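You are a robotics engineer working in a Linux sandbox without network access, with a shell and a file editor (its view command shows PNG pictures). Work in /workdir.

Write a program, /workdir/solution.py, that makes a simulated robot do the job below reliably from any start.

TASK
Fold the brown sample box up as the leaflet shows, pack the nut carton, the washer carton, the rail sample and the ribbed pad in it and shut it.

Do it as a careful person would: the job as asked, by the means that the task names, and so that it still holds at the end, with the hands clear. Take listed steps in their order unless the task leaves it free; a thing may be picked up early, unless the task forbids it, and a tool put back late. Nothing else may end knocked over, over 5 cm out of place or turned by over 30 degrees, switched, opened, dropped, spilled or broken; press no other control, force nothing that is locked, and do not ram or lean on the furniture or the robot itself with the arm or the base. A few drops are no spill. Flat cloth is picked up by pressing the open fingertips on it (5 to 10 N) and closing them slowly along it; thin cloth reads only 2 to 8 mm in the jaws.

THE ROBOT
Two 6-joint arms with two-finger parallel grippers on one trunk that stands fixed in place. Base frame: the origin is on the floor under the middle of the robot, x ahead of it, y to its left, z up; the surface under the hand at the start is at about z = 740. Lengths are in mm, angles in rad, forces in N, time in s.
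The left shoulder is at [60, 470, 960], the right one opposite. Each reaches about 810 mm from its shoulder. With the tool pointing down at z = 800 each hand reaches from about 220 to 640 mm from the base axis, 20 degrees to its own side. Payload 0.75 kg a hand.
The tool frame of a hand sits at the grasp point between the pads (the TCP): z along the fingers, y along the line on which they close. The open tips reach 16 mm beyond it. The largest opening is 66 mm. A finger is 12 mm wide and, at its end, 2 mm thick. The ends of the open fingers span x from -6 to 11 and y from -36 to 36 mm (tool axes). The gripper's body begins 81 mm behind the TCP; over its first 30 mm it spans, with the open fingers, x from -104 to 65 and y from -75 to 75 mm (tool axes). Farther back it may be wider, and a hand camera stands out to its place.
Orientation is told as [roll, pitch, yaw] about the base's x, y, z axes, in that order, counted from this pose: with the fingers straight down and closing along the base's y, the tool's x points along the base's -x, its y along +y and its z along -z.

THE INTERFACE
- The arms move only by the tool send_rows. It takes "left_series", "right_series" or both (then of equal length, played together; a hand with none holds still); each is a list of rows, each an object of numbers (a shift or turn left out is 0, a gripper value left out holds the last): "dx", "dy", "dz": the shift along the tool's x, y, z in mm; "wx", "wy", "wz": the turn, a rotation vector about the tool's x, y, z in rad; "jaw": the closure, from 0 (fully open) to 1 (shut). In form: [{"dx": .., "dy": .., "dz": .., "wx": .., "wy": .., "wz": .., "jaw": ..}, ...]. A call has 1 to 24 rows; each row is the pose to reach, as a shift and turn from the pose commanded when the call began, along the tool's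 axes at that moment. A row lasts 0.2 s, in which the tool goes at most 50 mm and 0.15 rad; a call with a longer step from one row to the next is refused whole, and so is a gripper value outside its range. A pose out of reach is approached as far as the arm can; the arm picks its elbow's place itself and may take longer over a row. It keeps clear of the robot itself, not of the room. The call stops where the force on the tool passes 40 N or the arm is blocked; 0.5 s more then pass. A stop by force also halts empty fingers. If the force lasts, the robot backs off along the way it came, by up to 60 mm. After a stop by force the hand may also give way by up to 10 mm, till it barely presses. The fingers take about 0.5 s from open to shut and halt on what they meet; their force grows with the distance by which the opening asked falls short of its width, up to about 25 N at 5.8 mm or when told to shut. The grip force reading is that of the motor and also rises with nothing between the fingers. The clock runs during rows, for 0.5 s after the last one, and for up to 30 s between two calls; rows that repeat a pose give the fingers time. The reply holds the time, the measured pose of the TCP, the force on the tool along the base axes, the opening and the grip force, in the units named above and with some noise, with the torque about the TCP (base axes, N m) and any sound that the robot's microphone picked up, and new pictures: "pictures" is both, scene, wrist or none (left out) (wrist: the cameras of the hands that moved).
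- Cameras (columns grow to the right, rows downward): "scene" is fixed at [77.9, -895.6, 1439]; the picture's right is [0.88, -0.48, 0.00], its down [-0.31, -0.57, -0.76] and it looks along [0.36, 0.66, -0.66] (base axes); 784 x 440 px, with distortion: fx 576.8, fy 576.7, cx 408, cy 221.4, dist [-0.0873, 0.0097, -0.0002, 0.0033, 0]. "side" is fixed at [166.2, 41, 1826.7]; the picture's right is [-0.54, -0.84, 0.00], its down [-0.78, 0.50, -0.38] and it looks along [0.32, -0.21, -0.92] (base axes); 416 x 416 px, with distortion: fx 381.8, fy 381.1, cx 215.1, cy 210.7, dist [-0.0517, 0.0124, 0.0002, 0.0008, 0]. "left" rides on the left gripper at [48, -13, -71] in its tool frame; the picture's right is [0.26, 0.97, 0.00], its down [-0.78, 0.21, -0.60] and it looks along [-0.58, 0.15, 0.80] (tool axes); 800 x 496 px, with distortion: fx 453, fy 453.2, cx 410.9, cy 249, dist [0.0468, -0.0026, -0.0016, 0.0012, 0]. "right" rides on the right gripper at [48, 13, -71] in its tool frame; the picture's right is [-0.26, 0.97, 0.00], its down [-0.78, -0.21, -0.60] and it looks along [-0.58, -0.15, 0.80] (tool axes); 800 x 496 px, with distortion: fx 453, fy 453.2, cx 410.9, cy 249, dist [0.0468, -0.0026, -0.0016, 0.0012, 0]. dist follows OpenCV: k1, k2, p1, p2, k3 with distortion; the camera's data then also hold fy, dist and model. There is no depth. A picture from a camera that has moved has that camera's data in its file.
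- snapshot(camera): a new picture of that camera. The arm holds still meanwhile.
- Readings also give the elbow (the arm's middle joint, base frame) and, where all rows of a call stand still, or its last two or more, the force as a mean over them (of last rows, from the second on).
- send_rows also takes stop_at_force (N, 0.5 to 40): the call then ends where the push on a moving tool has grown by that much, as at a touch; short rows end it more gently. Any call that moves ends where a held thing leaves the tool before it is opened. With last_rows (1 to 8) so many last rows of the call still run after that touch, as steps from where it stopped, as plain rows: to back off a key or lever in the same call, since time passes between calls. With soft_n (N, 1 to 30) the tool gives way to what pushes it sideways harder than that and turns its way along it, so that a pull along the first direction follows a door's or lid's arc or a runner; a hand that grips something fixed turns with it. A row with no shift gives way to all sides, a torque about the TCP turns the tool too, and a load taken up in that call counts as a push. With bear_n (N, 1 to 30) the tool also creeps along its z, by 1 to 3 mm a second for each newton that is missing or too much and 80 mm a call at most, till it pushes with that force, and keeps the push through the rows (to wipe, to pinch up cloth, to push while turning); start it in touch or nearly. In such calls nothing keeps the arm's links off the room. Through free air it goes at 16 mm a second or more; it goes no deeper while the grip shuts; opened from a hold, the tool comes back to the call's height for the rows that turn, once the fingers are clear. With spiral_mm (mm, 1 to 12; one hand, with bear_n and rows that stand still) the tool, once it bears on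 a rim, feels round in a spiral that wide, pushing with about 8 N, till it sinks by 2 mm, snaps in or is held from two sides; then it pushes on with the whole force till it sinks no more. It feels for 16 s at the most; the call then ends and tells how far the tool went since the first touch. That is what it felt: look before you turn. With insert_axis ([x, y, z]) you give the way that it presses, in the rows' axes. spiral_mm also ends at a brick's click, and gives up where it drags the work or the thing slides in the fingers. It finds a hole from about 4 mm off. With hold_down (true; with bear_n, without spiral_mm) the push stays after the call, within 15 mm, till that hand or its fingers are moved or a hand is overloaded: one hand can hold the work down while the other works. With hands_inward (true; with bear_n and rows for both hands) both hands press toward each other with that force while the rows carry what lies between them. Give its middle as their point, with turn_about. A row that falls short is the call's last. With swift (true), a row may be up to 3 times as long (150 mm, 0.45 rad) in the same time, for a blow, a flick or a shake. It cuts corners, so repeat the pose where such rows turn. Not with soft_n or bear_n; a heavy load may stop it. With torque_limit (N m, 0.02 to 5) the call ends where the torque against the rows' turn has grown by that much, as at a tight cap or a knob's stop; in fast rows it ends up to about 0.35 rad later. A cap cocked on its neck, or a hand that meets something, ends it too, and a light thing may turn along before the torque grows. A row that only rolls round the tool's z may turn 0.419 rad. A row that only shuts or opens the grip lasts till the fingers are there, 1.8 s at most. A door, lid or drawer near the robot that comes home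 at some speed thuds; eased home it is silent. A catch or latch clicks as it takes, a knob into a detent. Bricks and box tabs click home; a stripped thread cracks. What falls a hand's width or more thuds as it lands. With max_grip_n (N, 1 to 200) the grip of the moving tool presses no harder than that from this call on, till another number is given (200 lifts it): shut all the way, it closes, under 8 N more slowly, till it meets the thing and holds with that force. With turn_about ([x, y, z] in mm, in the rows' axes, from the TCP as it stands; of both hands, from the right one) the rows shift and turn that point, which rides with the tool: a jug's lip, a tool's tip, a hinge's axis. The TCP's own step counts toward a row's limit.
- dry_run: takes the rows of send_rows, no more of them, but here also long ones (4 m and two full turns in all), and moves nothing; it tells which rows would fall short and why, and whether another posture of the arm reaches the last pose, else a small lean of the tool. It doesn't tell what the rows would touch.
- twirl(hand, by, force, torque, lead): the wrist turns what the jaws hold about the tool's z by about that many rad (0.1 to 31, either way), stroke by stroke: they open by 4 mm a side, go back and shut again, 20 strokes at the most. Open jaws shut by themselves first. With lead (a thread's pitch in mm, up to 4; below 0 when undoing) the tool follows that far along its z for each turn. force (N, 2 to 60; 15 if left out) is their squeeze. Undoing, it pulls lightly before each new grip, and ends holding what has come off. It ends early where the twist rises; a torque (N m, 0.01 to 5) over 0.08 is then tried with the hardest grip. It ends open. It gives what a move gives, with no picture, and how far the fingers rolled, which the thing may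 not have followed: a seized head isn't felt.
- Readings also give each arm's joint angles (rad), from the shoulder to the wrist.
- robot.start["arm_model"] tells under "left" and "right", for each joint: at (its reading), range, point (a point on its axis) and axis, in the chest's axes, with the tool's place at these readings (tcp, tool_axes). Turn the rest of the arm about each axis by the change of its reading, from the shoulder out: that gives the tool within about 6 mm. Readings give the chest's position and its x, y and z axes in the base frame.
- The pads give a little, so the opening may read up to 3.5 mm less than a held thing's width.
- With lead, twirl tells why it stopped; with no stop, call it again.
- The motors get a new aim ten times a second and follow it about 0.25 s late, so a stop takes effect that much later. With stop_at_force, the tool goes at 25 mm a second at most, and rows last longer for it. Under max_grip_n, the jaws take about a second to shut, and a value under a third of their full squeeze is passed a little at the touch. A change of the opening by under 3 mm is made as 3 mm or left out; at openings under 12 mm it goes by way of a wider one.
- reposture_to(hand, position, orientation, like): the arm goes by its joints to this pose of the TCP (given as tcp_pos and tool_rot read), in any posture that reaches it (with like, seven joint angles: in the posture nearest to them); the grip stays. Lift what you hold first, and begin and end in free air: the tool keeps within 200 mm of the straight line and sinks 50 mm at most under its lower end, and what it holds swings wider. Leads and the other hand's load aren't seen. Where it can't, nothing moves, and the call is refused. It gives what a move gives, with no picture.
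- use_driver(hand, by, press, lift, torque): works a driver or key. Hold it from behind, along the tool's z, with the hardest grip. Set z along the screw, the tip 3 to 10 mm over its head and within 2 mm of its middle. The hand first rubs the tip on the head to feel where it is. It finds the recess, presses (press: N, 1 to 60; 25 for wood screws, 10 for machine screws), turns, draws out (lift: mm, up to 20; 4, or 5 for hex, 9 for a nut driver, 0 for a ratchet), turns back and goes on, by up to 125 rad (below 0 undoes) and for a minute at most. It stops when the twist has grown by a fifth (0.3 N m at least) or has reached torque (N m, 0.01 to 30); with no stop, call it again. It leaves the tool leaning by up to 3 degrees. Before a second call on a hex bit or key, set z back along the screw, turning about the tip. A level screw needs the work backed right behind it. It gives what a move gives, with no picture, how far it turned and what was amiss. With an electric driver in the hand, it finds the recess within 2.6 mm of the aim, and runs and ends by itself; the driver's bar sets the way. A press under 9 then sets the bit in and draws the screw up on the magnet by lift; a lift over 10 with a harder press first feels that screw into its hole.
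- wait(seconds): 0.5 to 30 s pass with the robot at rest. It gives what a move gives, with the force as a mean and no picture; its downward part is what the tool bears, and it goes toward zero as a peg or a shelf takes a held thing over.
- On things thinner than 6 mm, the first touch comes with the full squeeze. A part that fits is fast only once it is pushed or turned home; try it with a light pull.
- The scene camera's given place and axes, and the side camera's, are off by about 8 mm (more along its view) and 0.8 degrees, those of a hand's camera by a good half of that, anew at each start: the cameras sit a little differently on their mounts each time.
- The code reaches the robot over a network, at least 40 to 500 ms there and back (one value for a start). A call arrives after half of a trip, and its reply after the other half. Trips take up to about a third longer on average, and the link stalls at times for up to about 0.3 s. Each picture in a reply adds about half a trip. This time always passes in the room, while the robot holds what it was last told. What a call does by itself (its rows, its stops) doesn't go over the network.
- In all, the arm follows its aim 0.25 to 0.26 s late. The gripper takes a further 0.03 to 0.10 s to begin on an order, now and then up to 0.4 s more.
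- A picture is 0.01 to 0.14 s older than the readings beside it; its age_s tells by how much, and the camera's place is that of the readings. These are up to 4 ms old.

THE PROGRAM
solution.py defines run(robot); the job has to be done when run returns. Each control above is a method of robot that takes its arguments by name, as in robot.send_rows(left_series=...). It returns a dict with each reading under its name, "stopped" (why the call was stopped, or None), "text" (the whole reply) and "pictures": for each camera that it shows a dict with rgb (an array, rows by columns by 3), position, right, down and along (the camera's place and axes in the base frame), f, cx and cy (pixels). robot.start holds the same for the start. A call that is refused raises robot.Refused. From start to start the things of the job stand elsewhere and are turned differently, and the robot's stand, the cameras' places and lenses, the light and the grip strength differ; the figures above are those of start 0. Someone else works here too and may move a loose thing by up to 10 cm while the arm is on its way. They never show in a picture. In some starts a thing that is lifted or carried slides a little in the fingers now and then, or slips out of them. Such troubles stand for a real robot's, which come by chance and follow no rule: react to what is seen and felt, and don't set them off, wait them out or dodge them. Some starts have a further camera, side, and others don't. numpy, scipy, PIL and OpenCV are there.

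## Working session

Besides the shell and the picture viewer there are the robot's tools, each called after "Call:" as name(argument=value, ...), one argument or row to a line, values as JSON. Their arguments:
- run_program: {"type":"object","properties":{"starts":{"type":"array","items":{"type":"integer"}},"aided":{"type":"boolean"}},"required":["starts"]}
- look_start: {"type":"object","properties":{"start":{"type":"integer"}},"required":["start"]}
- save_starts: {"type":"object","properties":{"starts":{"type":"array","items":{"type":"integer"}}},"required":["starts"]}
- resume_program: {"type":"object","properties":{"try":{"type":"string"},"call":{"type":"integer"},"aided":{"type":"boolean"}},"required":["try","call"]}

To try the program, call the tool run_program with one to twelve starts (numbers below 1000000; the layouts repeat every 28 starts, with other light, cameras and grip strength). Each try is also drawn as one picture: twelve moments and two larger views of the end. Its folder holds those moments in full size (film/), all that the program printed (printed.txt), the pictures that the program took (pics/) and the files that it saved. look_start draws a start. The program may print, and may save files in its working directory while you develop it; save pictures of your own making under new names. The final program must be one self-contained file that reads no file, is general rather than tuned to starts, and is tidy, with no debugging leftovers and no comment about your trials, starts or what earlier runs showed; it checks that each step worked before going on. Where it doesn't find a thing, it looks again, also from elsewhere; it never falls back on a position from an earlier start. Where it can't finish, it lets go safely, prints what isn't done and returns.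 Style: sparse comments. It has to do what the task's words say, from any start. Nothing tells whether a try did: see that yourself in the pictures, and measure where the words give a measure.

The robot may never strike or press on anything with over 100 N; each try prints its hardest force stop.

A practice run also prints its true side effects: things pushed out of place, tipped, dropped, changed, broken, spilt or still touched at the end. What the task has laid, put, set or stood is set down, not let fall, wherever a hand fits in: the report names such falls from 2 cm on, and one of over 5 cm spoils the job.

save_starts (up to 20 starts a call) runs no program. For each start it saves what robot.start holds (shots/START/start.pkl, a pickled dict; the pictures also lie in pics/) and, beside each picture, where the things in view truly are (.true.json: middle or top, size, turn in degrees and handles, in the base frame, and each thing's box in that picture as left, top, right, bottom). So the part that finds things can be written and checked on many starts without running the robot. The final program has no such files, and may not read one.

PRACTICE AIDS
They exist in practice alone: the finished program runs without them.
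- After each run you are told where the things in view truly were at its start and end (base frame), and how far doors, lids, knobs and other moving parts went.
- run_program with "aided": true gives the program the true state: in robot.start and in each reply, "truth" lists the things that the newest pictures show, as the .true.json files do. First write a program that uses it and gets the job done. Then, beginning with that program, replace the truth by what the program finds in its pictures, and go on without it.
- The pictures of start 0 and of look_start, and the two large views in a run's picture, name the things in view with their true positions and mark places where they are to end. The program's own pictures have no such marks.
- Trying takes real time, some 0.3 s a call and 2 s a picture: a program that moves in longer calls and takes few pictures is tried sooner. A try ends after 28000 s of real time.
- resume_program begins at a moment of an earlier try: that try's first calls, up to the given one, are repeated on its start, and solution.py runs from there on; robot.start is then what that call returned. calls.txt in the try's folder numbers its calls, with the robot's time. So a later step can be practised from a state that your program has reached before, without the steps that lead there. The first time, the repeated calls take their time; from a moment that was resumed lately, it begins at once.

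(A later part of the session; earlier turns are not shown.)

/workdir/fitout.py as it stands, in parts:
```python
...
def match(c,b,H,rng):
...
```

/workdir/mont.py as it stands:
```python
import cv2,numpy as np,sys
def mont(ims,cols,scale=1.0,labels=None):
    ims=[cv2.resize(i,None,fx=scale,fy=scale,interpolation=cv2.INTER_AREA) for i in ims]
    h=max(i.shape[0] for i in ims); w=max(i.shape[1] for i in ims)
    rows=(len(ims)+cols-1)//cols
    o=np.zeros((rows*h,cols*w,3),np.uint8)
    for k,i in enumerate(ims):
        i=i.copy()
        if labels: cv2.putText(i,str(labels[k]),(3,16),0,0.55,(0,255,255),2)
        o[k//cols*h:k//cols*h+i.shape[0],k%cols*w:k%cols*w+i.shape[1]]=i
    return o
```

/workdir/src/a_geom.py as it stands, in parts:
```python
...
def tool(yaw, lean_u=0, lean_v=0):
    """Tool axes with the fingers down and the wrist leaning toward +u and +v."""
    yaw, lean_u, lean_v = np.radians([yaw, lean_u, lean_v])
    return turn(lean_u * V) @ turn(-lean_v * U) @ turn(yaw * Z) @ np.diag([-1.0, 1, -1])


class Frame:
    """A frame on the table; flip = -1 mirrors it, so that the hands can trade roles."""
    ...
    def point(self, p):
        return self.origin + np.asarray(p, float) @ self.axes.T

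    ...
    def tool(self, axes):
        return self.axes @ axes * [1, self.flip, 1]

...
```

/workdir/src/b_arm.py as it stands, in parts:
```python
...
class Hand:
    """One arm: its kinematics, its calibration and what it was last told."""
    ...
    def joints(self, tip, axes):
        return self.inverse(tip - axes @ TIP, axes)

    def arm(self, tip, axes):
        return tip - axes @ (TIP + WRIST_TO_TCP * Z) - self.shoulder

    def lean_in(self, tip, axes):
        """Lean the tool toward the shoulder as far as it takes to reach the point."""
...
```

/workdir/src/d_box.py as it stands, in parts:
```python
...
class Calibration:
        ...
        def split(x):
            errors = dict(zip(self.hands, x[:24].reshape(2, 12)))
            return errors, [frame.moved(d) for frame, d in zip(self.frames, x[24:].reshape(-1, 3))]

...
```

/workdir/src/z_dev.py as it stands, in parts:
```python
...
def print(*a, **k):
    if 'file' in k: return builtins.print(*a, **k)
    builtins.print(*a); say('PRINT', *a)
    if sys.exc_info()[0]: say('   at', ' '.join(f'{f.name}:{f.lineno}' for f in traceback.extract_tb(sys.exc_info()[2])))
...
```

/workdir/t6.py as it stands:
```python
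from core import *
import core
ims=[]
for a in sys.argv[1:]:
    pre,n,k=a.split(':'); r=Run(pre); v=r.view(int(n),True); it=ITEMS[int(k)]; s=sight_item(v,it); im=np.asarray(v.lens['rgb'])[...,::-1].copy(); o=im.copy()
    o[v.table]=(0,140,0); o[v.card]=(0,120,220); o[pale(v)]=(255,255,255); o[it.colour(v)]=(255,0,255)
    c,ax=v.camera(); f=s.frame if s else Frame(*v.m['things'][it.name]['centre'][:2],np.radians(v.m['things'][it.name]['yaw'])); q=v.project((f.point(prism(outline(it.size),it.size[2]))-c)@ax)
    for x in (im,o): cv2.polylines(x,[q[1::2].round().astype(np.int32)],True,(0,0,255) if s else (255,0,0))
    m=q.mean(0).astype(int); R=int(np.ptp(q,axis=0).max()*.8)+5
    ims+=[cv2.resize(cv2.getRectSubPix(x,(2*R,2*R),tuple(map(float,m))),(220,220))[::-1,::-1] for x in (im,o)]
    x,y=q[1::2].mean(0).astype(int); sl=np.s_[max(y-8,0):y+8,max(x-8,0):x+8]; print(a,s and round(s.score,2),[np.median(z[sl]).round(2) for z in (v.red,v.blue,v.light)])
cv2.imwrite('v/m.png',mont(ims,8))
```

```bash
cd /workdir && cat > forces.py <<'EOF'
import sys,pickle,glob,re,numpy as np,collections
R=collections.OrderedDict(); ds=[d for p in sys.argv[2:] for d in sorted(glob.glob(f'/workdir/runs/{p}*'))]
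for k,d in enumerate(ds):
    L=pickle.load(open(d+'/log.pkl','rb'))['log']
    for l in open(d+'/out.txt'):
        m=re.match(r'#(\d+) (\S+)',l)
        if m:
            e=L[int(m[1])-1]
            for h in ('left','right'):
                f=np.linalg.norm(e.get(h+'_ft_force',[0]))
                if f>float(sys.argv[1]): R.setdefault(m[2],[]).append(f'{d.split("start")[1]}{h[0]}:{f:.0f}')
for k,v in R.items(): print(k,' '.join(v)[:170])
EOF
python3 forces.py 27 051; python3 - <<'EOF'
import pickle,glob,numpy as np,re
np.set_printoptions(precision=1,suppress=True,linewidth=200)
for d in sorted(glob.glob('/workdir/runs/051*'))+['/workdir/runs/047_start3']:
    L=pickle.load(open(d+'/log.pkl','rb'))['log']; by={int(m[1]):m[2] for m in (re.match(r'#(\d+) (\w+)',l) for l in open(d+'/out.txt')) if m}
    for h in ('left','right'):
        rows=[e['qerr'][h] for i,e in enumerate(L) if h in e.get('qerr',{}) and by.get(i+1) in('look','survey','view_blank','travel','hold_floor','approach','rise') and not e['qerr'][h][3].any() and not e['stopped']]
        E=np.array([r[0] for r in rows])*1000; S=np.array([r[2] for r in rows]); tot=E+np.array([r[4] for r in rows])*1000
        out=[]
        for j in range(6):
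            A=np.c_[np.ones(len(E)),S[:,j]]; c=np.linalg.lstsq(A,E[:,j],rcond=None)[0]; out.append(f'{c[0]:5.1f}{c[1]:+5.1f}s {E[:,j].std():.1f}>{(E[:,j]-A@c).std():.1f}')
        print(d[-7:],h[0],len(E),' | '.join(out))
EOF
```

```text
lift:1252 11l:28 11r:32 11r:27 20l:30 20r:30 20l:33 20l:30 20r:27 20l:30 20r:27 21r:28 6l:29 6l:28 6r:28
hold:1241 11r:30 20l:31 6r:28
look:942 11r:31 11r:32 11r:30 20l:31 20l:30 20l:28 20l:27 20l:28 20l:29
push_ear:1313 11r:32 11r:31 20l:28
push_ear:1314 11r:33 11r:31 20l:27
push_ear:1316 11r:32 11r:31
push_ear:1318 11r:32 11r:31
push_ear:1319 11r:32 11r:31 20l:27
push_ear:1320 11r:32 11r:30 20l:27
rise:875 11r:31 20l:29 20l:28 20l:28 20l:28 21l:27 21r:28 21r:28 21r:27
lift:1251 11r:33 20l:27 20l:27 20l:27
raise_front:1347 11r:36 21r:31
roll_front:1362 11r:29 11r:38 20r:35 20r:32 6r:30 6r:27 6r:28
drag:1205 20l:28
lift:1250 20l:30 20l:28 20l:29
lift:1253 20l:29 20l:33 20l:31 20l:27 20l:32 6r:27
lift:1254 20l:29 20l:28 20l:29 20l:27 20l:28 20l:28
bend:1263 20l:29
bend:1264 20l:29
bend:1265 20l:28 21r:31
bend:1269 20l:29 20l:28
fold_front:1390 20l:29
raise_front:1341 20l:30
raise_front:1342 20l:31
raise_front:1348 21r:32
raise_front:1344 6r:28
raise_front:1346 6r:27
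roll_front:1358 6r:28
start11 l 56  -0.5 +1.7s 4.9>4.7 |  -2.2 +3.3s 5.8>5.0 |   5.1 -0.6s 6.9>6.8 |   8.7 +0.4s 7.2>7.2 |  -2.8 -1.0s 6.3>6.2 |  -5.5 +0.8s 6.8>6.8
start11 r 71  -0.2 +1.4s 3.8>3.6 |   1.6 +2.6s 7.0>6.5 |   3.8 -1.2s 12.7>12.7 |   0.9 +1.2s 8.2>8.2 |  -4.1 -1.5s 11.0>10.9 |  -0.2 +2.1s 7.7>7.5
start20 l 47   1.1 +0.2s 4.5>4.5 |   2.6 +3.8s 7.6>6.7 |   6.2 +0.6s 10.9>10.9 | -11.9 +0.5s 10.5>10.5 |  -2.9 -0.3s 6.6>6.6 |   6.5 +1.8s 6.6>6.4
start20 r 49  -1.0 -0.2s 3.3>3.3 |   4.4 +1.4s 6.7>6.6 |   2.8 +3.4s 7.9>7.2 |  -2.4 -2.0s 4.3>4.0 |  -5.5 +0.1s 4.8>4.8 |   4.7 +0.0s 6.3>6.3
start21 l 43  -2.8 +0.1s 3.0>3.0 |   0.3 +1.0s 4.1>4.0 |   3.7 -1.4s 6.3>6.2 |  11.5 +0.7s 5.3>5.3 |  -0.0 +1.1s 4.2>4.1 |  -7.0 +1.0s 4.3>4.2
start21 r 46   1.7 +1.1s 3.0>2.8 |  -0.9 +0.3s 5.7>5.7 |   3.2 +1.1s 10.3>10.2 |  -9.0 -1.0s 5.4>5.3 |  -2.4 -0.8s 7.3>7.3 |   6.2 +1.4s 5.6>5.4
_start6 l 44  -2.0 -0.1s 2.2>2.2 |  -1.1 +2.6s 4.9>4.4 |   2.3 +0.0s 6.6>6.6 |   5.0 -0.4s 4.8>4.8 |  -0.6 -0.7s 5.6>5.6 |  -3.9 +1.4s 3.7>3.5
_start6 r 61  -3.5 -1.0s 4.5>4.4 |   1.7 +2.2s 3.8>3.2 |   2.1 +2.5s 5.7>5.1 |   7.5 +2.6s 6.0>5.5 |  -1.3 -0.3s 5.0>5.0 |  -5.5 +1.7s 6.5>6.3
_start3 l 40  -1.4 -0.2s 3.2>3.1 |  -1.9 +1.7s 4.7>4.5 |   5.8 -1.1s 5.0>4.9 |   3.8 -0.3s 4.0>4.0 |  -2.4 -0.0s 3.9>3.9 |  -3.2 +1.6s 4.0>3.7
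_start3 r 37  -1.2 -0.3s 1.9>1.9 |  -0.3 +1.4s 4.2>4.0 |   2.7 +0.2s 6.3>6.3 |  -0.0 -1.7s 3.3>3.1 |  -1.4 -1.1s 5.7>5.7 |  -1.0 -0.3s 3.7>3.7
```

```bash
cd /workdir && python3 - <<'EOF'
import pickle,glob,numpy as np,re
np.set_printoptions(precision=1,suppress=True,linewidth=200)
P=[];G={}
for d in sorted(glob.glob('/workdir/runs/051*'))+['/workdir/runs/047_start3','/workdir/runs/049_start3']:
    L=pickle.load(open(d+'/log.pkl','rb'))['log']; by={int(m[1]):m[2] for m in (re.match(r'#(\d+) (\S+)',l) for l in open(d+'/out.txt')) if m}
    for h in ('left','right'):
        last=None
        for i,e in enumerate(L):
            if h not in e.get('qerr',{}): continue
            r=e['qerr'][h]; f=by.get(i+1,'')
            free=not r[3].any() and not e['stopped']
            if last is not None and free and last[0] and f.split(':')[0] in('approach','grip') and 0.01<abs(r[1]-last[1][1]).max()<0.3: P.append((last[1][0],r[0]))
            last=(free,r)
            if f in('lift:1250','hold:1240') and d[-2:] in('11','20'): G.setdefault((d[-2:],h,f,tuple(r[1][:3].round(1))),[]).append((r[0]*1000).round())
a=np.array([p[0] for p in P])*1000; b=np.array([p[1] for p in P])*1000
print(len(a),'rms',np.sqrt((b**2).mean(0)),'rms change',np.sqrt(((b-a)**2).mean(0)))
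for k,v in G.items():
    if len(v)>1: print(k[:3],*v)
EOF
```

```text
47 rms [ 2.9  5.8  7.7 14.8  7.6  7.8] rms change [3.2 5.7 8.2 6.2 6.9 7.3]
('11', 'left', 'hold:1240') [ 11.  -8.   5. -10.   2.   7.] [ 13.   1.  -1. -11.  -8.  14.] [  6. -14.  15.  -8.  -9.   3.] [  1.  -4.  10.   5. -11. -15.]
('11', 'right', 'lift:1250') [ -1.   6.   1. -20.   6.   9.] [ 8. 11. -4. -5. -4. 18.]
('11', 'right', 'lift:1250') [ 4. 15.  3. 14. -8. -3.] [ -1.  -0.   2. -15.   1.   2.] [  1.   0.  -9. -14.  11.   5.]
('20', 'left', 'hold:1240') [-3. -7. 27. -2. -3. -5.] [  3.  -4.  12. -19.   3.  19.] [  2.  -1.  -4. -10.   7.   5.]
('20', 'right', 'lift:1250') [  2.   8. -12.  -7.   5.  11.] [-3. 11. -5. -2. -2.  7.] [-3.  6.  1.  4. -6. -4.] [ 0.  5.  3.  3. -8.  1.]
```

```bash
cd /workdir && python3 - <<'EOF'
import pickle,glob,numpy as np,re
for d in sorted(glob.glob('/workdir/runs/051*')):
    L=pickle.load(open(d+'/log.pkl','rb'))['log']; by={int(m[1]):(m[2],m[3]) for m in (re.match(r'#(\d+) (\S+) t=\S+ (\w)',l) for l in open(d+'/out.txt')) if m}
    print(d[-7:])
    for n,(f,h) in by.items():
        if f=='lift:1250' and n+3 in by:
            H='left' if h=='l' else 'right'; O='left' if h=='r' else 'right'
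            print('  ',n,*[np.round(L[n-1+k][H+'_ft_force']).astype(int) for k in range(4)],'| holder',*[np.round(L[n-1+k][O+'_ft_force']).astype(int) for k in (0,2,3)])
        if f=='drag:1204': print('   drag',*[np.round(L[n-1+k][H+'_ft_force']).astype(int) for k in range(3) for H in('left','right')])
EOF
sed -n '/drag:120/,+3p' runs/051_start20/out.txt | cut -c1-200 | head -14
```

```text
start11
   drag [-11   9   3] [1 0 3] [-1  2 15] [-7 -1 20] [ 8 -6  7] [ -5 -12  17]
   drag [ 1 -2  4] [2 2 4] [-5  3 15] [-2  0 20] [11 -5  3] [ 4 -5 15]
   146 [-11  -8   3] [ 6  2 10] [30  8 -5] [18  6  4] | holder [-3  2 23] [-7  0 27] [-8 -3 25]
   161 [0 2 3] [ -7 -10  16] [-20   1  12] [-3 -5  3] | holder [ 1 -1 23] [ 0  6 23] [ 1 -1  0]
   177 [2 1 4] [-2 -5 14] [-21 -10  14] [-5  0 -4] | holder [-4  2 22] [ 5  2 22] [ 6  0 21]
   257 [0 0 3] [-6 -5 12] [ -7 -22   9] [  0 -15  -3] | holder [-5  4 22] [ 2  8 25] [ 2  7 25]
   265 [2 1 4] [-2 -4 10] [ -7 -21   6] [ 1 -6 -5] | holder [-4  1 24] [-2 10 23] [ 0  9 23]
start20
   drag [3 0 3] [0 1 3] [-8  4 27] [-4 -3 20] [ 7 -5  2] [-8 -4  3]
   drag [ 0 -1  4] [3 1 3] [-1 -1 15] [-5 -2 19] [-14   6  20] [10  4  7]
   105 [2 1 4] [-4 -2 13] [28  7 -6] [20  8  3] | holder [-7  7 28] [-4 -3 30] [-8 -2 28]
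   120 [1 2 4] [ -9 -15  19] [-21  -4  14] [-15  -4   5] | holder [-3  2 28] [ 6  1 25] [ 7  1 25]
   185 [1 1 4] [-6 -5  9] [ -4 -18  12] [ -1 -16  -3] | holder [-1  0 26] [-6 15 29] [-4 16 29]
   193 [1 2 3] [-11  -8  13] [ -8 -19  12] [ -2 -16  -4] | holder [-4  4 28] [-1 12 28] [-1 12 29]
   201 [3 0 4] [-12  -7  13] [-10 -21  13] [ -2 -15  -2] | holder [-3  0 25] [ 4  6 25] [ 3  6 26]
   209 [2 1 4] [-5 -5 11] [ -8 -22  14] [ 0 -6 -3] | holder [-2  0 27] [ 0 11 28] [-1 12 30]
start21
   drag [0 0 2] [ 0 -1  4] [-2  1 11] [ 2  1 15] [-13   3  14] [ -3 -10  18]
   drag [ 1 -1  4] [2 0 3] [-3  2 12] [ 0  2 12] [-11   2  15] [8 1 4]
   86 [2 2 4] [-12  -7   8] [12 -3 -3] [19  7  3] | holder [ 4 -5 21] [-5 -4 22] [-6 -4 22]
   101 [0 2 3] [ -8 -16  16] [-21  -6  17] [-14  -4   5] | holder [ 0 -1 21] [ 2  6 22] [ 4  5 23]
   166 [2 2 4] [-3 -2  4] [ -3 -15   8] [ -2 -13  -1] | holder [ 0 -2 23] [ 8  3 23] [ 4  7 22]
_start6
   drag [ 2 -1  2] [0 1 3] [-2  2 15] [-5 -3 17] [-12   4  18] [11  4  4]
   113 [-1  0  3] [-10   7   8] [28 -4 -6] [18 -5  3] | holder [-1  1 22] [-12  -1  24] [-11  -2  25]
   128 [ 1 -1  4] [-6  9  9] [-19   1   8] [-6  1  2] | holder [ 0  3 23] [ 6  0 21] [ 6  1 22]
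   193 [ 1 -1  2] [-4  4  9] [-10  24  10] [-4 15 -1] | holder [-3 -2 24] [  0 -11  26] [  1 -10  25]
#64 drag:1204 t=100.8 r [ 421. -177.   14.] lag [-3.6 -0.2  0.7] w10.1 | l [358. 215.  14.] lag [-1.1  6.6 -5.9] w10.4
      truth box [396, -31, 742] 9/0
#65 drag:1205 t=103.3 r [ 421. -177.    4.] lag [-4.3 -1.1 -1.7] w9.8 | l [358. 215.   4.] lag [-1.3  6.9 -2.8] w10.4
   STOP stopped in row 5 (left hand): the force on the tool passed its limit at 40 N (the readings are from 
#66 drag:1206 t=104.8 r [ 414. -179.    5.] lag [0. 0. 0.] w10.1 | l [364. 220.   2.] lag [0. 0. 0.] w10.6
PRINT slide the flat box within reach: stopped in row 5 (left hand): the force on the tool passed its limit at 40 N (the readings are from after the stop); the commanded pose is now the measured one
   at attempt:1493 place_blank:1228 drag:1206 wrapper:1559 move:276
#68 let_go:1485 t=106.8 l [364. 220.   2.] lag [-0.1  0.2  0. ] w10.4
#74 drag:1204 t=116.1 r [ 421. -177.   14.] lag [ 0.8 -0.3 -2. ] w10.1 | l [358. 215.  14.] lag [-4.  -0.1  0.2] w10.4
      truth box [398, -33, 742] 7/0
#75 drag:1205 t=118.5 r [ 421. -177.    4.] lag [ 1.8 -0.6 -1.5] w9.8 | l [358. 215.   4.] lag [-4.3  0.6 -2.2] w10.4
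      truth box [409, -52, 742] -7/0
#76 drag:1206 t=121.6 r [ 381. -196.    4.] lag [ 1.5 -2.9 -1.3] w9.8 | l [436. 198.   4.] lag [-4.1  2.4 -2.9] w10.4
#77 drag:1207 t=124.0 r [ 381. -196.   19.] lag [ 0.6 -3.3 -5.1] w10.1 | l [436. 198.  19.] lag [-0.8  0.8  1.2] w10.4
```

```bash
cd /workdir && sed -n '/^LOOK 160/,/^LOOK 191/p' runs/051_start11/out.txt | cut -c1-200 | grep -vE "^   at|rise|let_go|look|hold" | head -24;  sed -n '/^LOOK 100/,/^LOOK 115/p' runs/051_start21/out.txt | cut -c1-200 | grep -vE "^   at|rise|let_go|look|hold"; sed -n '/^LOOK 119/,/^LOOK 127/p' runs/051_start20/out.txt | cut -c1-200 | grep -vE "^   at|rise|let_go|look|hold"; python3 - <<'EOF'
import pickle
L=pickle.load(open('/workdir/runs/051_start11/log.pkl','rb'))['log']; print(L[163]['text'][:900])
EOF
```

```text
LOOK 160 [401.8 -45. ] -8.2 side1=85/84? front ear1=-1/-1? back ear1=0/-1?
#161 lift:1250 t=270.6 r [-151.   -5.   11.] lag [ 2.1 -3.4 -3.1] w66.0
#162 lift:1251 t=272.2 r [-149.   -5.    1.] lag [ 1.3 -3.4 -1.1] w66.0
      truth box [397, -44, 741] -8/0
#163 lift:1252 t=273.8 r [-145.   -5.    1.] lag [-3.2 -1.8 -0.8] w66.0 | l [ 0. 21.  5.] lag [-4.9 -1.4 -2.5] w19.2
   STOP stopped in row 8 (left hand): the force on the tool passed its limit at 40 N (the readings are from 
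      truth box [407, -42, 741] -5/0
#164 lift:1253 t=275.9 r [-143.  -11.    5.] lag [0. 0. 0.] w66.0
PRINT fold the sides up: stopped in row 8 (left hand): the force on the tool passed its limit at 40 N (the readings are from after the stop); the commanded pose is now the measured one
LOOK 176 [409.5 -42.3] -5.3 side-1=0/1?
#177 lift:1250 t=297.0 r [-151.   -5.   11.] lag [-2.9  1.5 -4. ] w66.0
#178 lift:1251 t=298.6 r [-149.   -5.    1.] lag [-2.   1.1 -0. ] w66.0
      truth box [405, -42, 741] -5/0
#179 lift:1252 t=300.1 r [-145.   -5.    1.] lag [-0.2  2.2  1.1] w66.0 | l [-6. 19.  5.] lag [-7.1 -2.5 -2.2] w19.2
      truth box [406, -41, 741] -4/0, left side=77
#180 lift:1253 t=305.7 r [-122.   -5.   44.] lag [15.5 -8.5 -5. ] w66.0
      truth left side=37
#181 lift:1254 t=307.3 r [-152.   -5.   37.] lag [-0.3  2.5 -2.4] w66.0 | l [-6. 19.  5.] lag [-6.2 -2.6 -2.4] w19.8
LOOK 184 [409.2 -41.3] -4.2 side-1=40/37?
#185 bend:1263 t=313.1 r [-152.  -40.   31.] lag [-3.6  0.2 -2.8] w66.0
      truth left side=49
#186 bend:1264 t=316.3 r [-120.  -40.   29.] lag [-5.1  0.  -5.9] w66.0
      truth box [407, -41, 741] -4/0, left side=143, left front ear=-14, left back ear=-14
#187 bend:1265 t=319.6 r [-65. -40.  20.] lag [-5.6  1.4  2.3] w66.0
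LOOK 100 [404.7 -47.2] -8.4 side1=85/84? front ear1=-1/-1? back ear1=0/-1?
#101 lift:1250 t=218.2 r [-151.   -5.   11.] lag [ 2.8 -3.  -0.2] w66.0
#102 lift:1251 t=220.0 r [-149.   -5.    1.] lag [ 1.2 -5.   0.2] w66.0
#103 lift:1252 t=221.9 r [-145.   -5.    1.] lag [ 0.1 -4.   1. ] w66.0 | l [ 1. 21.  5.] lag [-2.1  0.  -3.2] w19.1
      truth box [410, -43, 741] -7/0, left side=60
#104 lift:1253 t=227.7 r [-122.   -5.   44.] lag [ 1.6 -4.1 -0. ] w66.0
      truth box [411, -43, 741] -7/0, left side=36
#105 lift:1254 t=229.7 r [-152.   -5.   37.] lag [ 2.3 -2.  -0.2] w66.0 | l [ 1. 21.  5.] lag [-0.4  0.8 -2.8] w20.5
LOOK 108 [407.4 -45. ] -7.6 side-1=39/36?
#109 bend:1263 t=237.1 r [-152.  -40.   31.] lag [ 3.9 -0.5  0.4] w66.0
      truth left side=54
#110 bend:1264 t=240.6 r [-120.  -40.   29.] lag [-3.2 -3.2 -5. ] w66.0
      truth left side=144, left front ear=-19, left back ear=-19
#111 bend:1265 t=244.3 r [-65. -40.  20.] lag [-5.5 -2.6  2.1] w66.0
      truth box [412, -42, 741] -7/0, left side=155, left front ear=-59, left back ear=-59
      truth left side=92, left front ear=-32, left back ear=-32
#113 bend:1269 t=263.5 r [-133.  -40.   79.] lag [ 2.2 -2.3 -2.6] w66.0
LOOK 115 [408.7 -44.9] -7.6 side-1=94/92? front ear-1=-33/-32? back ear-1=-33/-32?
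LOOK 119 [410.  -51.5] -6.6 side1=84/82? front ear1=-1/-1? back ear1=0/-1?
#120 lift:1250 t=214.1 r [-151.   -5.   11.] lag [ 5.2 -1.6 -1.9] w65.5
#121 lift:1251 t=215.8 r [-149.   -5.    1.] lag [ 2.7 -2.1  0.7] w65.8
#122 lift:1252 t=217.4 r [-145.   -5.    1.] lag [-0.2 -0.8  0.7] w66.1 | l [-2. 24.  5.] lag [-1.6  2.4 -1.7] w17.9
      truth box [412, -53, 741] -6/0, left side=52
#123 lift:1253 t=222.9 r [-122.   -5.   44.] lag [-4.4 -1.3 -3.5] w66.1
      truth left side=25
#124 lift:1254 t=224.7 r [-152.   -5.   37.] lag [ 3.4 -0.6 -3.3] w65.5 | l [-2. 24.  5.] lag [ 0.1  2.8 -1.7] w19.6
LOOK 127 [412.2 -50.8] -5.8 side-1=28/25?
time_s: 275.9
left_tcp_pos: [404.5, -11.2, 758.0]
left_tool_rot: [0.016, 0.53, 1.434]
left_ft_force: [1.1, -1.3, 0.5]
left_torque: [0.01, -0.21, 0.04]
left_gripper_width: 19.6
left_grip_force: 0.2
left_joint angles: [0.813, 0.92, 0.0, 1.232, 0.63, 0.757, 1.826]
left_elbow: [248.7, 271.1, 1095.1]
right_tcp_pos: [284.7, -36.1, 765.3]
right_tool_rot: [-0.215, -0.108, 1.55]
right_ft_force: [-2.6, -5.0, 3.2]
right_torque: [-0.24, 0.02, -0.02]
right_gripper_width: 66.0
right_grip_force: 0.0
right_joint angles: [1.157, 0.656, 0.0, 1.653, -0.255, 0.667, -0.194]
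right_elbow: [153.0, -258.9, 1161.0]
left joints allow a turn about the tool's z of: [4.887, -1.222]
right joints allow a turn about the tool's z of: [3.142, -1.745]
chest position: [0.0, -0.0, 960.0]
chest axes: [[1.0, 0.0, 0.0], [0.0, 1.0, 0.0], [0.0, 0.0, 1.0]]
stops so far: 1, the hardest at 40 N
stopped in row 8 (left hand): the forc
```

```bash
cd /workdir && python3 - <<'EOF'
from core import *
s=pickle.load(open('shots/0/start.pkl','rb')); m=s['arm_model']['right']; print([j['range'] for j in (m['joints'] if isinstance(m,dict) and 'joints' in m else m) if isinstance(j,dict)])
h=Hand('right',s)
for pose in ((402,-45,-8),(412,-39,-7),(420,-35,-4)):
  f=Frame(pose[0],pose[1],np.radians(pose[2]))
  for v,lean in ((154,36),(145,36),(140,30),(140,42),(135,30)):
    ax=f.tool(tool(90,0,-lean)); p=f.point((0,v,3)); ax=h.lean_in(p,ax); q=h.joints(p,ax); print(pose,v,lean,q,norm(h.arm(p,ax)).round())
EOF
python3 t6.py 051_start6:37:2 051_start6:39:2 051_start6:23:2 051_start6:42:2
```

```text
[]
(402, -45, -8) 154 36 [ 0.92  1.11  0.87  0.49  0.66 -0.83] 572.0
(402, -45, -8) 145 36 [ 0.91  1.08  0.94  0.52  0.63 -0.87] 564.0
(402, -45, -8) 140 30 [ 0.92  1.11  0.83  0.36  0.77 -0.71] 576.0
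(402, -45, -8) 140 42 [ 0.89  1.03  1.09  0.81  0.5  -1.16] 546.0
(402, -45, -8) 135 30 [ 0.92  1.09  0.87  0.37  0.75 -0.73] 572.0
(412, -39, -7) 154 36 [ 0.91  1.17  0.75  0.47  0.72 -0.82] 583.0
(412, -39, -7) 145 36 [ 0.9   1.13  0.84  0.5   0.68 -0.86] 575.0
(412, -39, -7) 140 30 [ 0.92  1.16  0.73  0.35  0.81 -0.72] 585.0
(412, -39, -7) 140 42 [ 0.88  1.07  1.01  0.76  0.55 -1.13] 557.0
(412, -39, -7) 135 30 [ 0.91  1.15  0.76  0.36  0.81 -0.73] 582.0
(420, -35, -4) 154 36 [ 0.91  1.19  0.73  0.51  0.72 -0.88] 585.0
(420, -35, -4) 145 36 [ 0.9   1.17  0.75  0.51  0.75 -0.9 ] 583.0
(420, -35, -4) 140 30 [ 0.92  1.17  0.71  0.38  0.8  -0.78] 586.0
(420, -35, -4) 140 42 [ 0.88  1.11  0.93  0.75  0.61 -1.15] 565.0
(420, -35, -4) 135 30 [ 0.91  1.17  0.72  0.38  0.83 -0.79] 586.0
051_start6:37:2 None [np.float32(0.12), np.float32(0.18), np.float32(0.43)]
051_start6:39:2 2.89 [np.float32(0.18), np.float32(0.19), np.float32(0.56)]
051_start6:23:2 2.73 [np.float32(0.15), np.float32(0.21), np.float32(0.34)]
051_start6:42:2 None [np.float32(0.13), np.float32(0.18), np.float32(0.49)]
```

View /workdir/v/m.png

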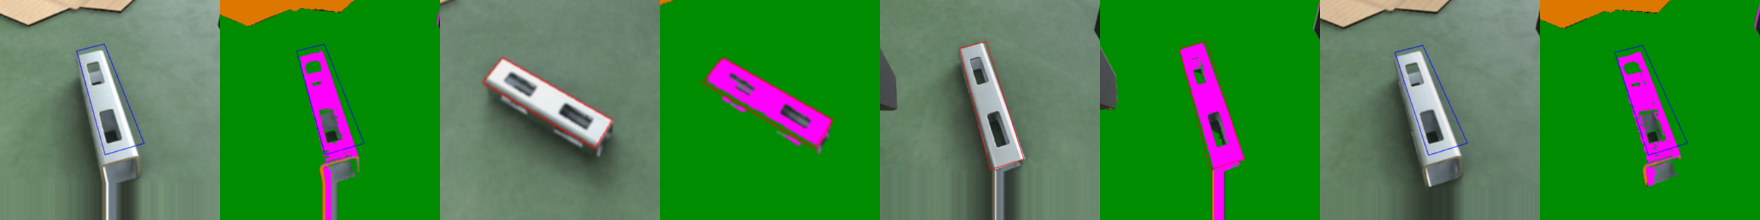

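```bash
cd /workdir; ls; wc -l src/*.py; cat src/a_geom.py src/b_arm.py
```

```text
__pycache__
build.sh
cal.pkl
col.py
colstat.py
core.py
cover.py
dbg1.py
e1.py
exp.py
exp_a.py
exp_b.py
fake.py
fake2.py
fakephys.py
fitcal.py
fitcal2.py
fitcal3.py
fitfing.py
fitout.py
fk_all.sh
fk_sum.py
forces.py
geo0.py
kfit.py
kin.py
lag.py
lag2.py
last.png
last.sh
lay.py
lib0.py
lib1.py
lib2.py
log.pkl
mont.py
out.sh
out.txt
pics
resume.py
runs
scan1.py
shots
show.py
solution.py
src
src_bak1
start0
t1.py
t10.py
t11.py
t2.py
t3.py
t4.py
t5.py
t6.py
t7.py
t8.py
t9.py
util.py
v
vis.py
vis2.py
   95 src/a_geom.py
  217 src/b_arm.py
  162 src/c_see.py
  198 src/d_box.py
  134 src/e_items.py
  429 src/f_job.py
  284 src/g_fold.py
   87 src/z_dev.py
   23 src/zz_exp.py
 1629 total
"""Fold the sample box from its flat blank, pack the four samples and shut the lid.

Box frame: origin in the middle of the floor, u across the box, v toward the lid, z up
from the table. Lengths are in mm, forces in N; leans and hinge angles are in degrees.
"""
import re
from collections import namedtuple
from contextlib import suppress
from functools import partial

import cv2
import numpy as np
from numpy.linalg import norm
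from scipy.optimize import least_squares
from scipy.spatial import ConvexHull
from scipy.spatial.transform import Rotation

TABLE_Z = 740.0
U, V, Z = np.eye(3)
NO_FORCE = np.zeros(3)


class Trouble(Exception):
    """A step could not be carried out."""


# ---------------------------------------------------------------- geometry

def turn(vector):
    return Rotation.from_rotvec(vector).as_matrix()


def turn_vector(matrix):
    return Rotation.from_matrix(matrix).as_rotvec()


def unit(vectors):
    return vectors / (norm(vectors, axis=-1, keepdims=True) + 1e-9)


def wrap(angle, period=2 * np.pi):
    return (angle + period / 2) % period - period / 2


def heading(degrees, first, second):
    return np.cos(np.radians(degrees)) * first + np.sin(np.radians(degrees)) * second


def climb(score, start, steps):
    """Coordinate search for the maximum of score."""
    x, best = np.array(start, float), score(start)
    for scale in (1, 0.5, 0.25, 0.1, 0.05):
        moves = np.vstack([np.diag(steps), -np.diag(steps)]) * scale
        for _ in range(12):
            scores = [score(x + move) for move in moves]
            if max(scores) <= best:
                break
            x, best = x + moves[np.argmax(scores)], max(scores)
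    return x


def tool(yaw, lean_u=0, lean_v=0):
    """Tool axes with the fingers down and the wrist leaning toward +u and +v."""
    yaw, lean_u, lean_v = np.radians([yaw, lean_u, lean_v])
    return turn(lean_u * V) @ turn(-lean_v * U) @ turn(yaw * Z) @ np.diag([-1.0, 1, -1])


class Frame:
    """A frame on the table; flip = -1 mirrors it, so that the hands can trade roles."""

    def __init__(self, x=0.0, y=0.0, yaw=0.0, flip=1):
        self.pose, self.flip = np.array([x, y, yaw]), flip
        self.origin = np.array([x, y, TABLE_Z])
        self.axes = turn(yaw * Z) * [1, flip, 1]

    def point(self, p):
        return self.origin + np.asarray(p, float) @ self.axes.T

    def local(self, p):
        return (p - self.origin) @ self.axes

    def tool(self, axes):
        return self.axes @ axes * [1, self.flip, 1]

    def moved(self, change):
        return Frame(*(self.pose + change), self.flip)

    def gap(self, other):
        change = other.pose - self.pose
        return np.array([*change[:2], wrap(change[2])])


TABLE = Frame()


# ---------------------------------------------------------------- arms

UPPER_ARM = np.array([59.6, 0, 300])
FOREARM = 300.0
WRIST_TO_TCP = 200.0
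TIP = np.array([2.6, 0, 16.0])
REACH = 586.0
OPEN = 66.0
JOINT_LOW = np.array([-3.0, -1.8, 0.32, -3.0, -1.8, -3.03])
JOINT_HIGH = np.array([3.0, 1.2, 3.08, 3.0, 2.18, 3.03])
JOINT_STIFFNESS = np.array([60, 330, 380, 22, 70, 8.0])
ROW_KEYS = ('dx', 'dy', 'dz', 'wx', 'wy', 'wz', 'jaw')

# A waypoint: place of the tip, tool axes, opening, force to apply, and the finger whose tip
# is meant (+1, -1, or 0 for the middle). What is left out stays as it was.
Way = namedtuple('Way', 'at axes width force finger', defaults=[None] * 5)


class Hand:
    """One arm: its kinematics, its calibration and what it was last told."""

    def __init__(self, name, start):
        self.name, self.side = name, 1 if name == 'right' else -1
        self.shoulder = np.array([60, -470 * self.side, 960.0])
        self.offsets, self.mount_error = np.zeros(6), np.zeros(6)
        self.slack = np.zeros(6)
        self.mate, self.green = None, None
        self.read(start)
        self.finger = 0
        self.rest()
        picture, (tcp, axes) = start['pictures'][name], self.reading
        self.mount = (np.asarray(picture['position']) - tcp) @ axes, axes.T @ camera_axes(picture)

    def read(self, reply):
        axes = Rotation.from_euler('xyz', reply[self.name + '_tool_rot']).as_matrix() @ tool(0)
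        self.reading = np.array(reply[self.name + '_tcp_pos'], float), axes
        self.opening = reply[self.name + '_gripper_width']

    def rest(self):
        """Take the measured pose as the commanded one, as the robot does after a stop."""
        self.sent, self.aim, self.force = self.reading, self.tip(), NO_FORCE
        self.width = np.clip(self.opening, 0, OPEN)

    def links(self, q):
        """A point on each joint's axis, these axes, and the tool's axes."""
        s = self.side
        base = turn(s * q[0] * Z)
        elbow = self.shoulder + base @ turn(q[1] * V) @ UPPER_ARM
        forearm = base @ turn((q[1] + q[2]) * V)
        wrist = elbow + FOREARM * forearm[:, 2]
        rolled = forearm @ turn(s * q[3] * Z)
        axes = rolled @ turn(q[4] * V) @ turn(s * q[5] * Z)
        pivots = [self.shoulder, self.shoulder, elbow, wrist, wrist, wrist]
        spins = [s * Z, base[:, 1], base[:, 1], s * forearm[:, 2], rolled[:, 1], s * axes[:, 2]]
        return np.array(pivots), np.array(spins), axes

    def forward(self, q):
        pivots, _, axes = self.links(q)
        return pivots[3] + WRIST_TO_TCP * axes[:, 2], axes

    def inverse(self, tcp, axes):
        arm = tcp - WRIST_TO_TCP * axes[:, 2] - self.shoulder
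        upper, crook = norm(UPPER_ARM), np.arctan2(UPPER_ARM[0], UPPER_ARM[2])
        bend = np.arccos(np.clip((arm @ arm - upper ** 2 - FOREARM ** 2) / (2 * upper * FOREARM), -1, 1))
        pitch = (np.arctan2(norm(arm[:2]), arm[2]) - crook
                 - np.arctan2(FOREARM * np.sin(bend), upper + FOREARM * np.cos(bend)))
        swing, s = np.arctan2(arm[1], arm[0]), self.side
        m = (turn(swing * Z) @ turn((pitch + bend + crook) * V)).T @ axes
        return np.array([s * swing, pitch, bend + crook, s * np.arctan2(m[1, 2], m[0, 2]),
                         np.arccos(np.clip(m[2, 2], -1, 1)), s * np.arctan2(m[2, 1], -m[2, 0])])

    def joints(self, tip, axes):
        return self.inverse(tip - axes @ TIP, axes)

    def arm(self, tip, axes):
        return tip - axes @ (TIP + WRIST_TO_TCP * Z) - self.shoulder

    def lean_in(self, tip, axes):
        """Lean the tool toward the shoulder as far as it takes to reach the point."""
        for _ in range(60):
            arm = self.arm(tip, axes)
            if norm(arm) <= REACH:
                return axes
            axes = turn(0.01 * unit(np.cross(axes[:, 2], arm))) @ axes
        raise Trouble(f'the {self.name} hand cannot reach {tip.round()}')

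    def tip(self):
        tcp, axes = self.forward(self.inverse(*self.reading) + self.offsets)
        return tcp + axes @ TIP, axes

    def camera(self, q, offsets, mount_error):
        tcp, axes = self.forward(q + offsets)
        return tcp + axes @ (self.mount[0] + mount_error[:3]), axes @ turn(mount_error[3:]) @ self.mount[1]

    def lag(self, wrist):
        """How far the joints rest from their command; the shoulder's share grows with the reach."""
        load = norm((wrist - self.shoulder)[:2]) / 500
        friction = np.array([0.0015, 0.016 * load, 0.006, 0.002, 0.003, 0.003])
        return [0, 0.025 * load - 0.017, -0.001, 0, 0.002, 0] - friction * self.slack

    def plan(self, frame, ways, step, twist):
        """Rows through the waypoints, with friction, sag and the wanted force fed forward."""
        rows = []
        for way in ways:
            (p0, r0), w0, f0 = self.aim, self.width, self.force
            finger = self.finger if way.finger is None else way.finger * frame.flip
            r1 = r0 if way.axes is None else frame.tool(way.axes)
            w1 = w0 if way.width is None else way.width
            f1 = f0 if way.force is None else frame.axes @ way.force
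            p1 = p0
            if way.at is not None:
                p1 = frame.point(way.at) - r1[:, 1] * finger * w1 / 2 + tip_rise(r1, finger) * Z
            r1 = self.lean_in(p1, r1)
            q0, q1, swing = self.joints(p0, r0), self.joints(p1, r1), turn_vector(r0.T @ r1)
            far = norm(swing) > 0.8 or norm(p1 - p0) > 150
            count = int(np.ceil(max(norm(p1 - p0) / step, norm(swing) / twist, norm(f1 - f0) / 3,
                                    abs(w1 - w0) / 25, far * abs(q1 - q0).max() / twist, 1)))
            last = q0
            for t in np.arange(1, count + 1) / count:
                p, w = p0 + t * (p1 - p0), w0 + t * (w1 - w0)
                r = self.lean_in(p, self.forward(q0 + t * (q1 - q0))[1] if far else r0 @ turn(t * swing))
                q = self.joints(p, r)
                self.slack, last = np.clip(self.slack + (q - last) / 0.002, -1, 1), q
                pivots, spins, _ = self.links(q)
                torque = np.cross(spins, p + r[:, 1] * finger * w / 2 - pivots) @ (f0 + t * (f1 - f0)) / 1000
                q = q - self.offsets - self.lag(pivots[3]) + torque / JOINT_STIFFNESS
                if (q < JOINT_LOW).any() or (q > JOINT_HIGH).any():
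                    raise Trouble(f'the {self.name} arm would pass a joint limit')
                rows.append((*self.forward(q), 1 - w / OPEN))
            self.aim, self.width, self.force, self.finger = (p1, r1), w1, f1, finger
        return rows


def tip_rise(axes, finger):
    """How far the lowest corner of a leaning fingertip lies under its middle."""
    across = max(axes[2, 2] - 2 * finger * axes[2, 1], 0) if finger else 2 * abs(axes[2, 1])
    return 4.3 * abs(axes[2, 0]) + across


def camera_axes(picture):
    return np.array([picture['right'], picture['down'], picture['along']], float).T


def between(a, b, t):
    return a[0] + t * (b[0] - a[0]), a[1] @ turn(t * turn_vector(a[1].T @ b[1])), b[2]


class Arms:
    """Plays waypoints on both arms and takes pictures with their cameras."""

    def __init__(self, robot):
        self.robot = robot
        self.left, self.right = self.hands = Hand('left', robot.start), Hand('right', robot.start)
        self.left.mate, self.right.mate = self.right, self.left
        self.clicks = 0

    def move(self, frame, paths, step=30, twist=0.12, hold=0, carrying=False):
        paths = {hand: paths.get(hand, [Way()]) for hand in self.hands if hand in paths or hand.force.any()}
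        saved = {hand: dict(vars(hand)) for hand in paths}
        try:
            rows = {hand: hand.plan(frame, ways, step, twist) for hand, ways in paths.items()}
        except Trouble:
            for hand, state in saved.items():
                vars(hand).update(state)
            raise
        count = max(map(len, rows.values())) + hold
        rows = [{hand: own[min(k, len(own) - 1)] for hand, own in rows.items()} for k in range(count)]
        while rows:
            rows = self.subdivide(rows)
            stop = self.send(rows[:24])
            if not stop:
                rows = rows[24:]
            elif 'held thing' in stop and not carrying:
                for hand in self.hands:
                    hand.sent = hand.reading
                row = re.search(r'row (\d+)', stop)
                rows = rows[min(int(row[1]) if row else 24, len(rows), 24) - 1:]
            else:
                for hand in self.hands:
                    hand.rest()
                raise Trouble(stop)

    @staticmethod
    def subdivide(rows):
        result, last = [], {hand: hand.sent for hand in rows[0]}
        for row in rows:
            parts = 1 + int(max(max(norm(row[h][0] - last[h][0]) / 48,
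                                    norm(turn_vector(last[h][1].T @ row[h][1])) / 0.145) for h in row))
            result += [{h: between(last[h], row[h], (k + 1) / parts) for h in row} for k in range(parts)]
            last = row
        return result

    def send(self, rows):
        series = {}
        for hand in rows[0]:
            tcp, axes = hand.sent
            series[hand.name + '_series'] = [
                dict(zip(ROW_KEYS, map(float, [*(p - tcp) @ axes, *turn_vector(axes.T @ r), jaw])))
                for p, r, jaw in (row[hand] for row in rows)]
        reply = self.robot.send_rows(**series)
        for hand in rows[0]:
            hand.sent = rows[-1][hand][:2]
        self.hear(reply)
        return reply['stopped']

    def wait(self, seconds):
        self.hear(self.robot.wait(seconds=seconds))

    def hear(self, reply):
        self.clicks += reply['text'].count('click')
        for hand in self.hands:
            hand.read(reply)

    def view(self, hand):
        return View(hand, self.robot.snapshot(camera=hand.name)['pictures'][hand.name])
```

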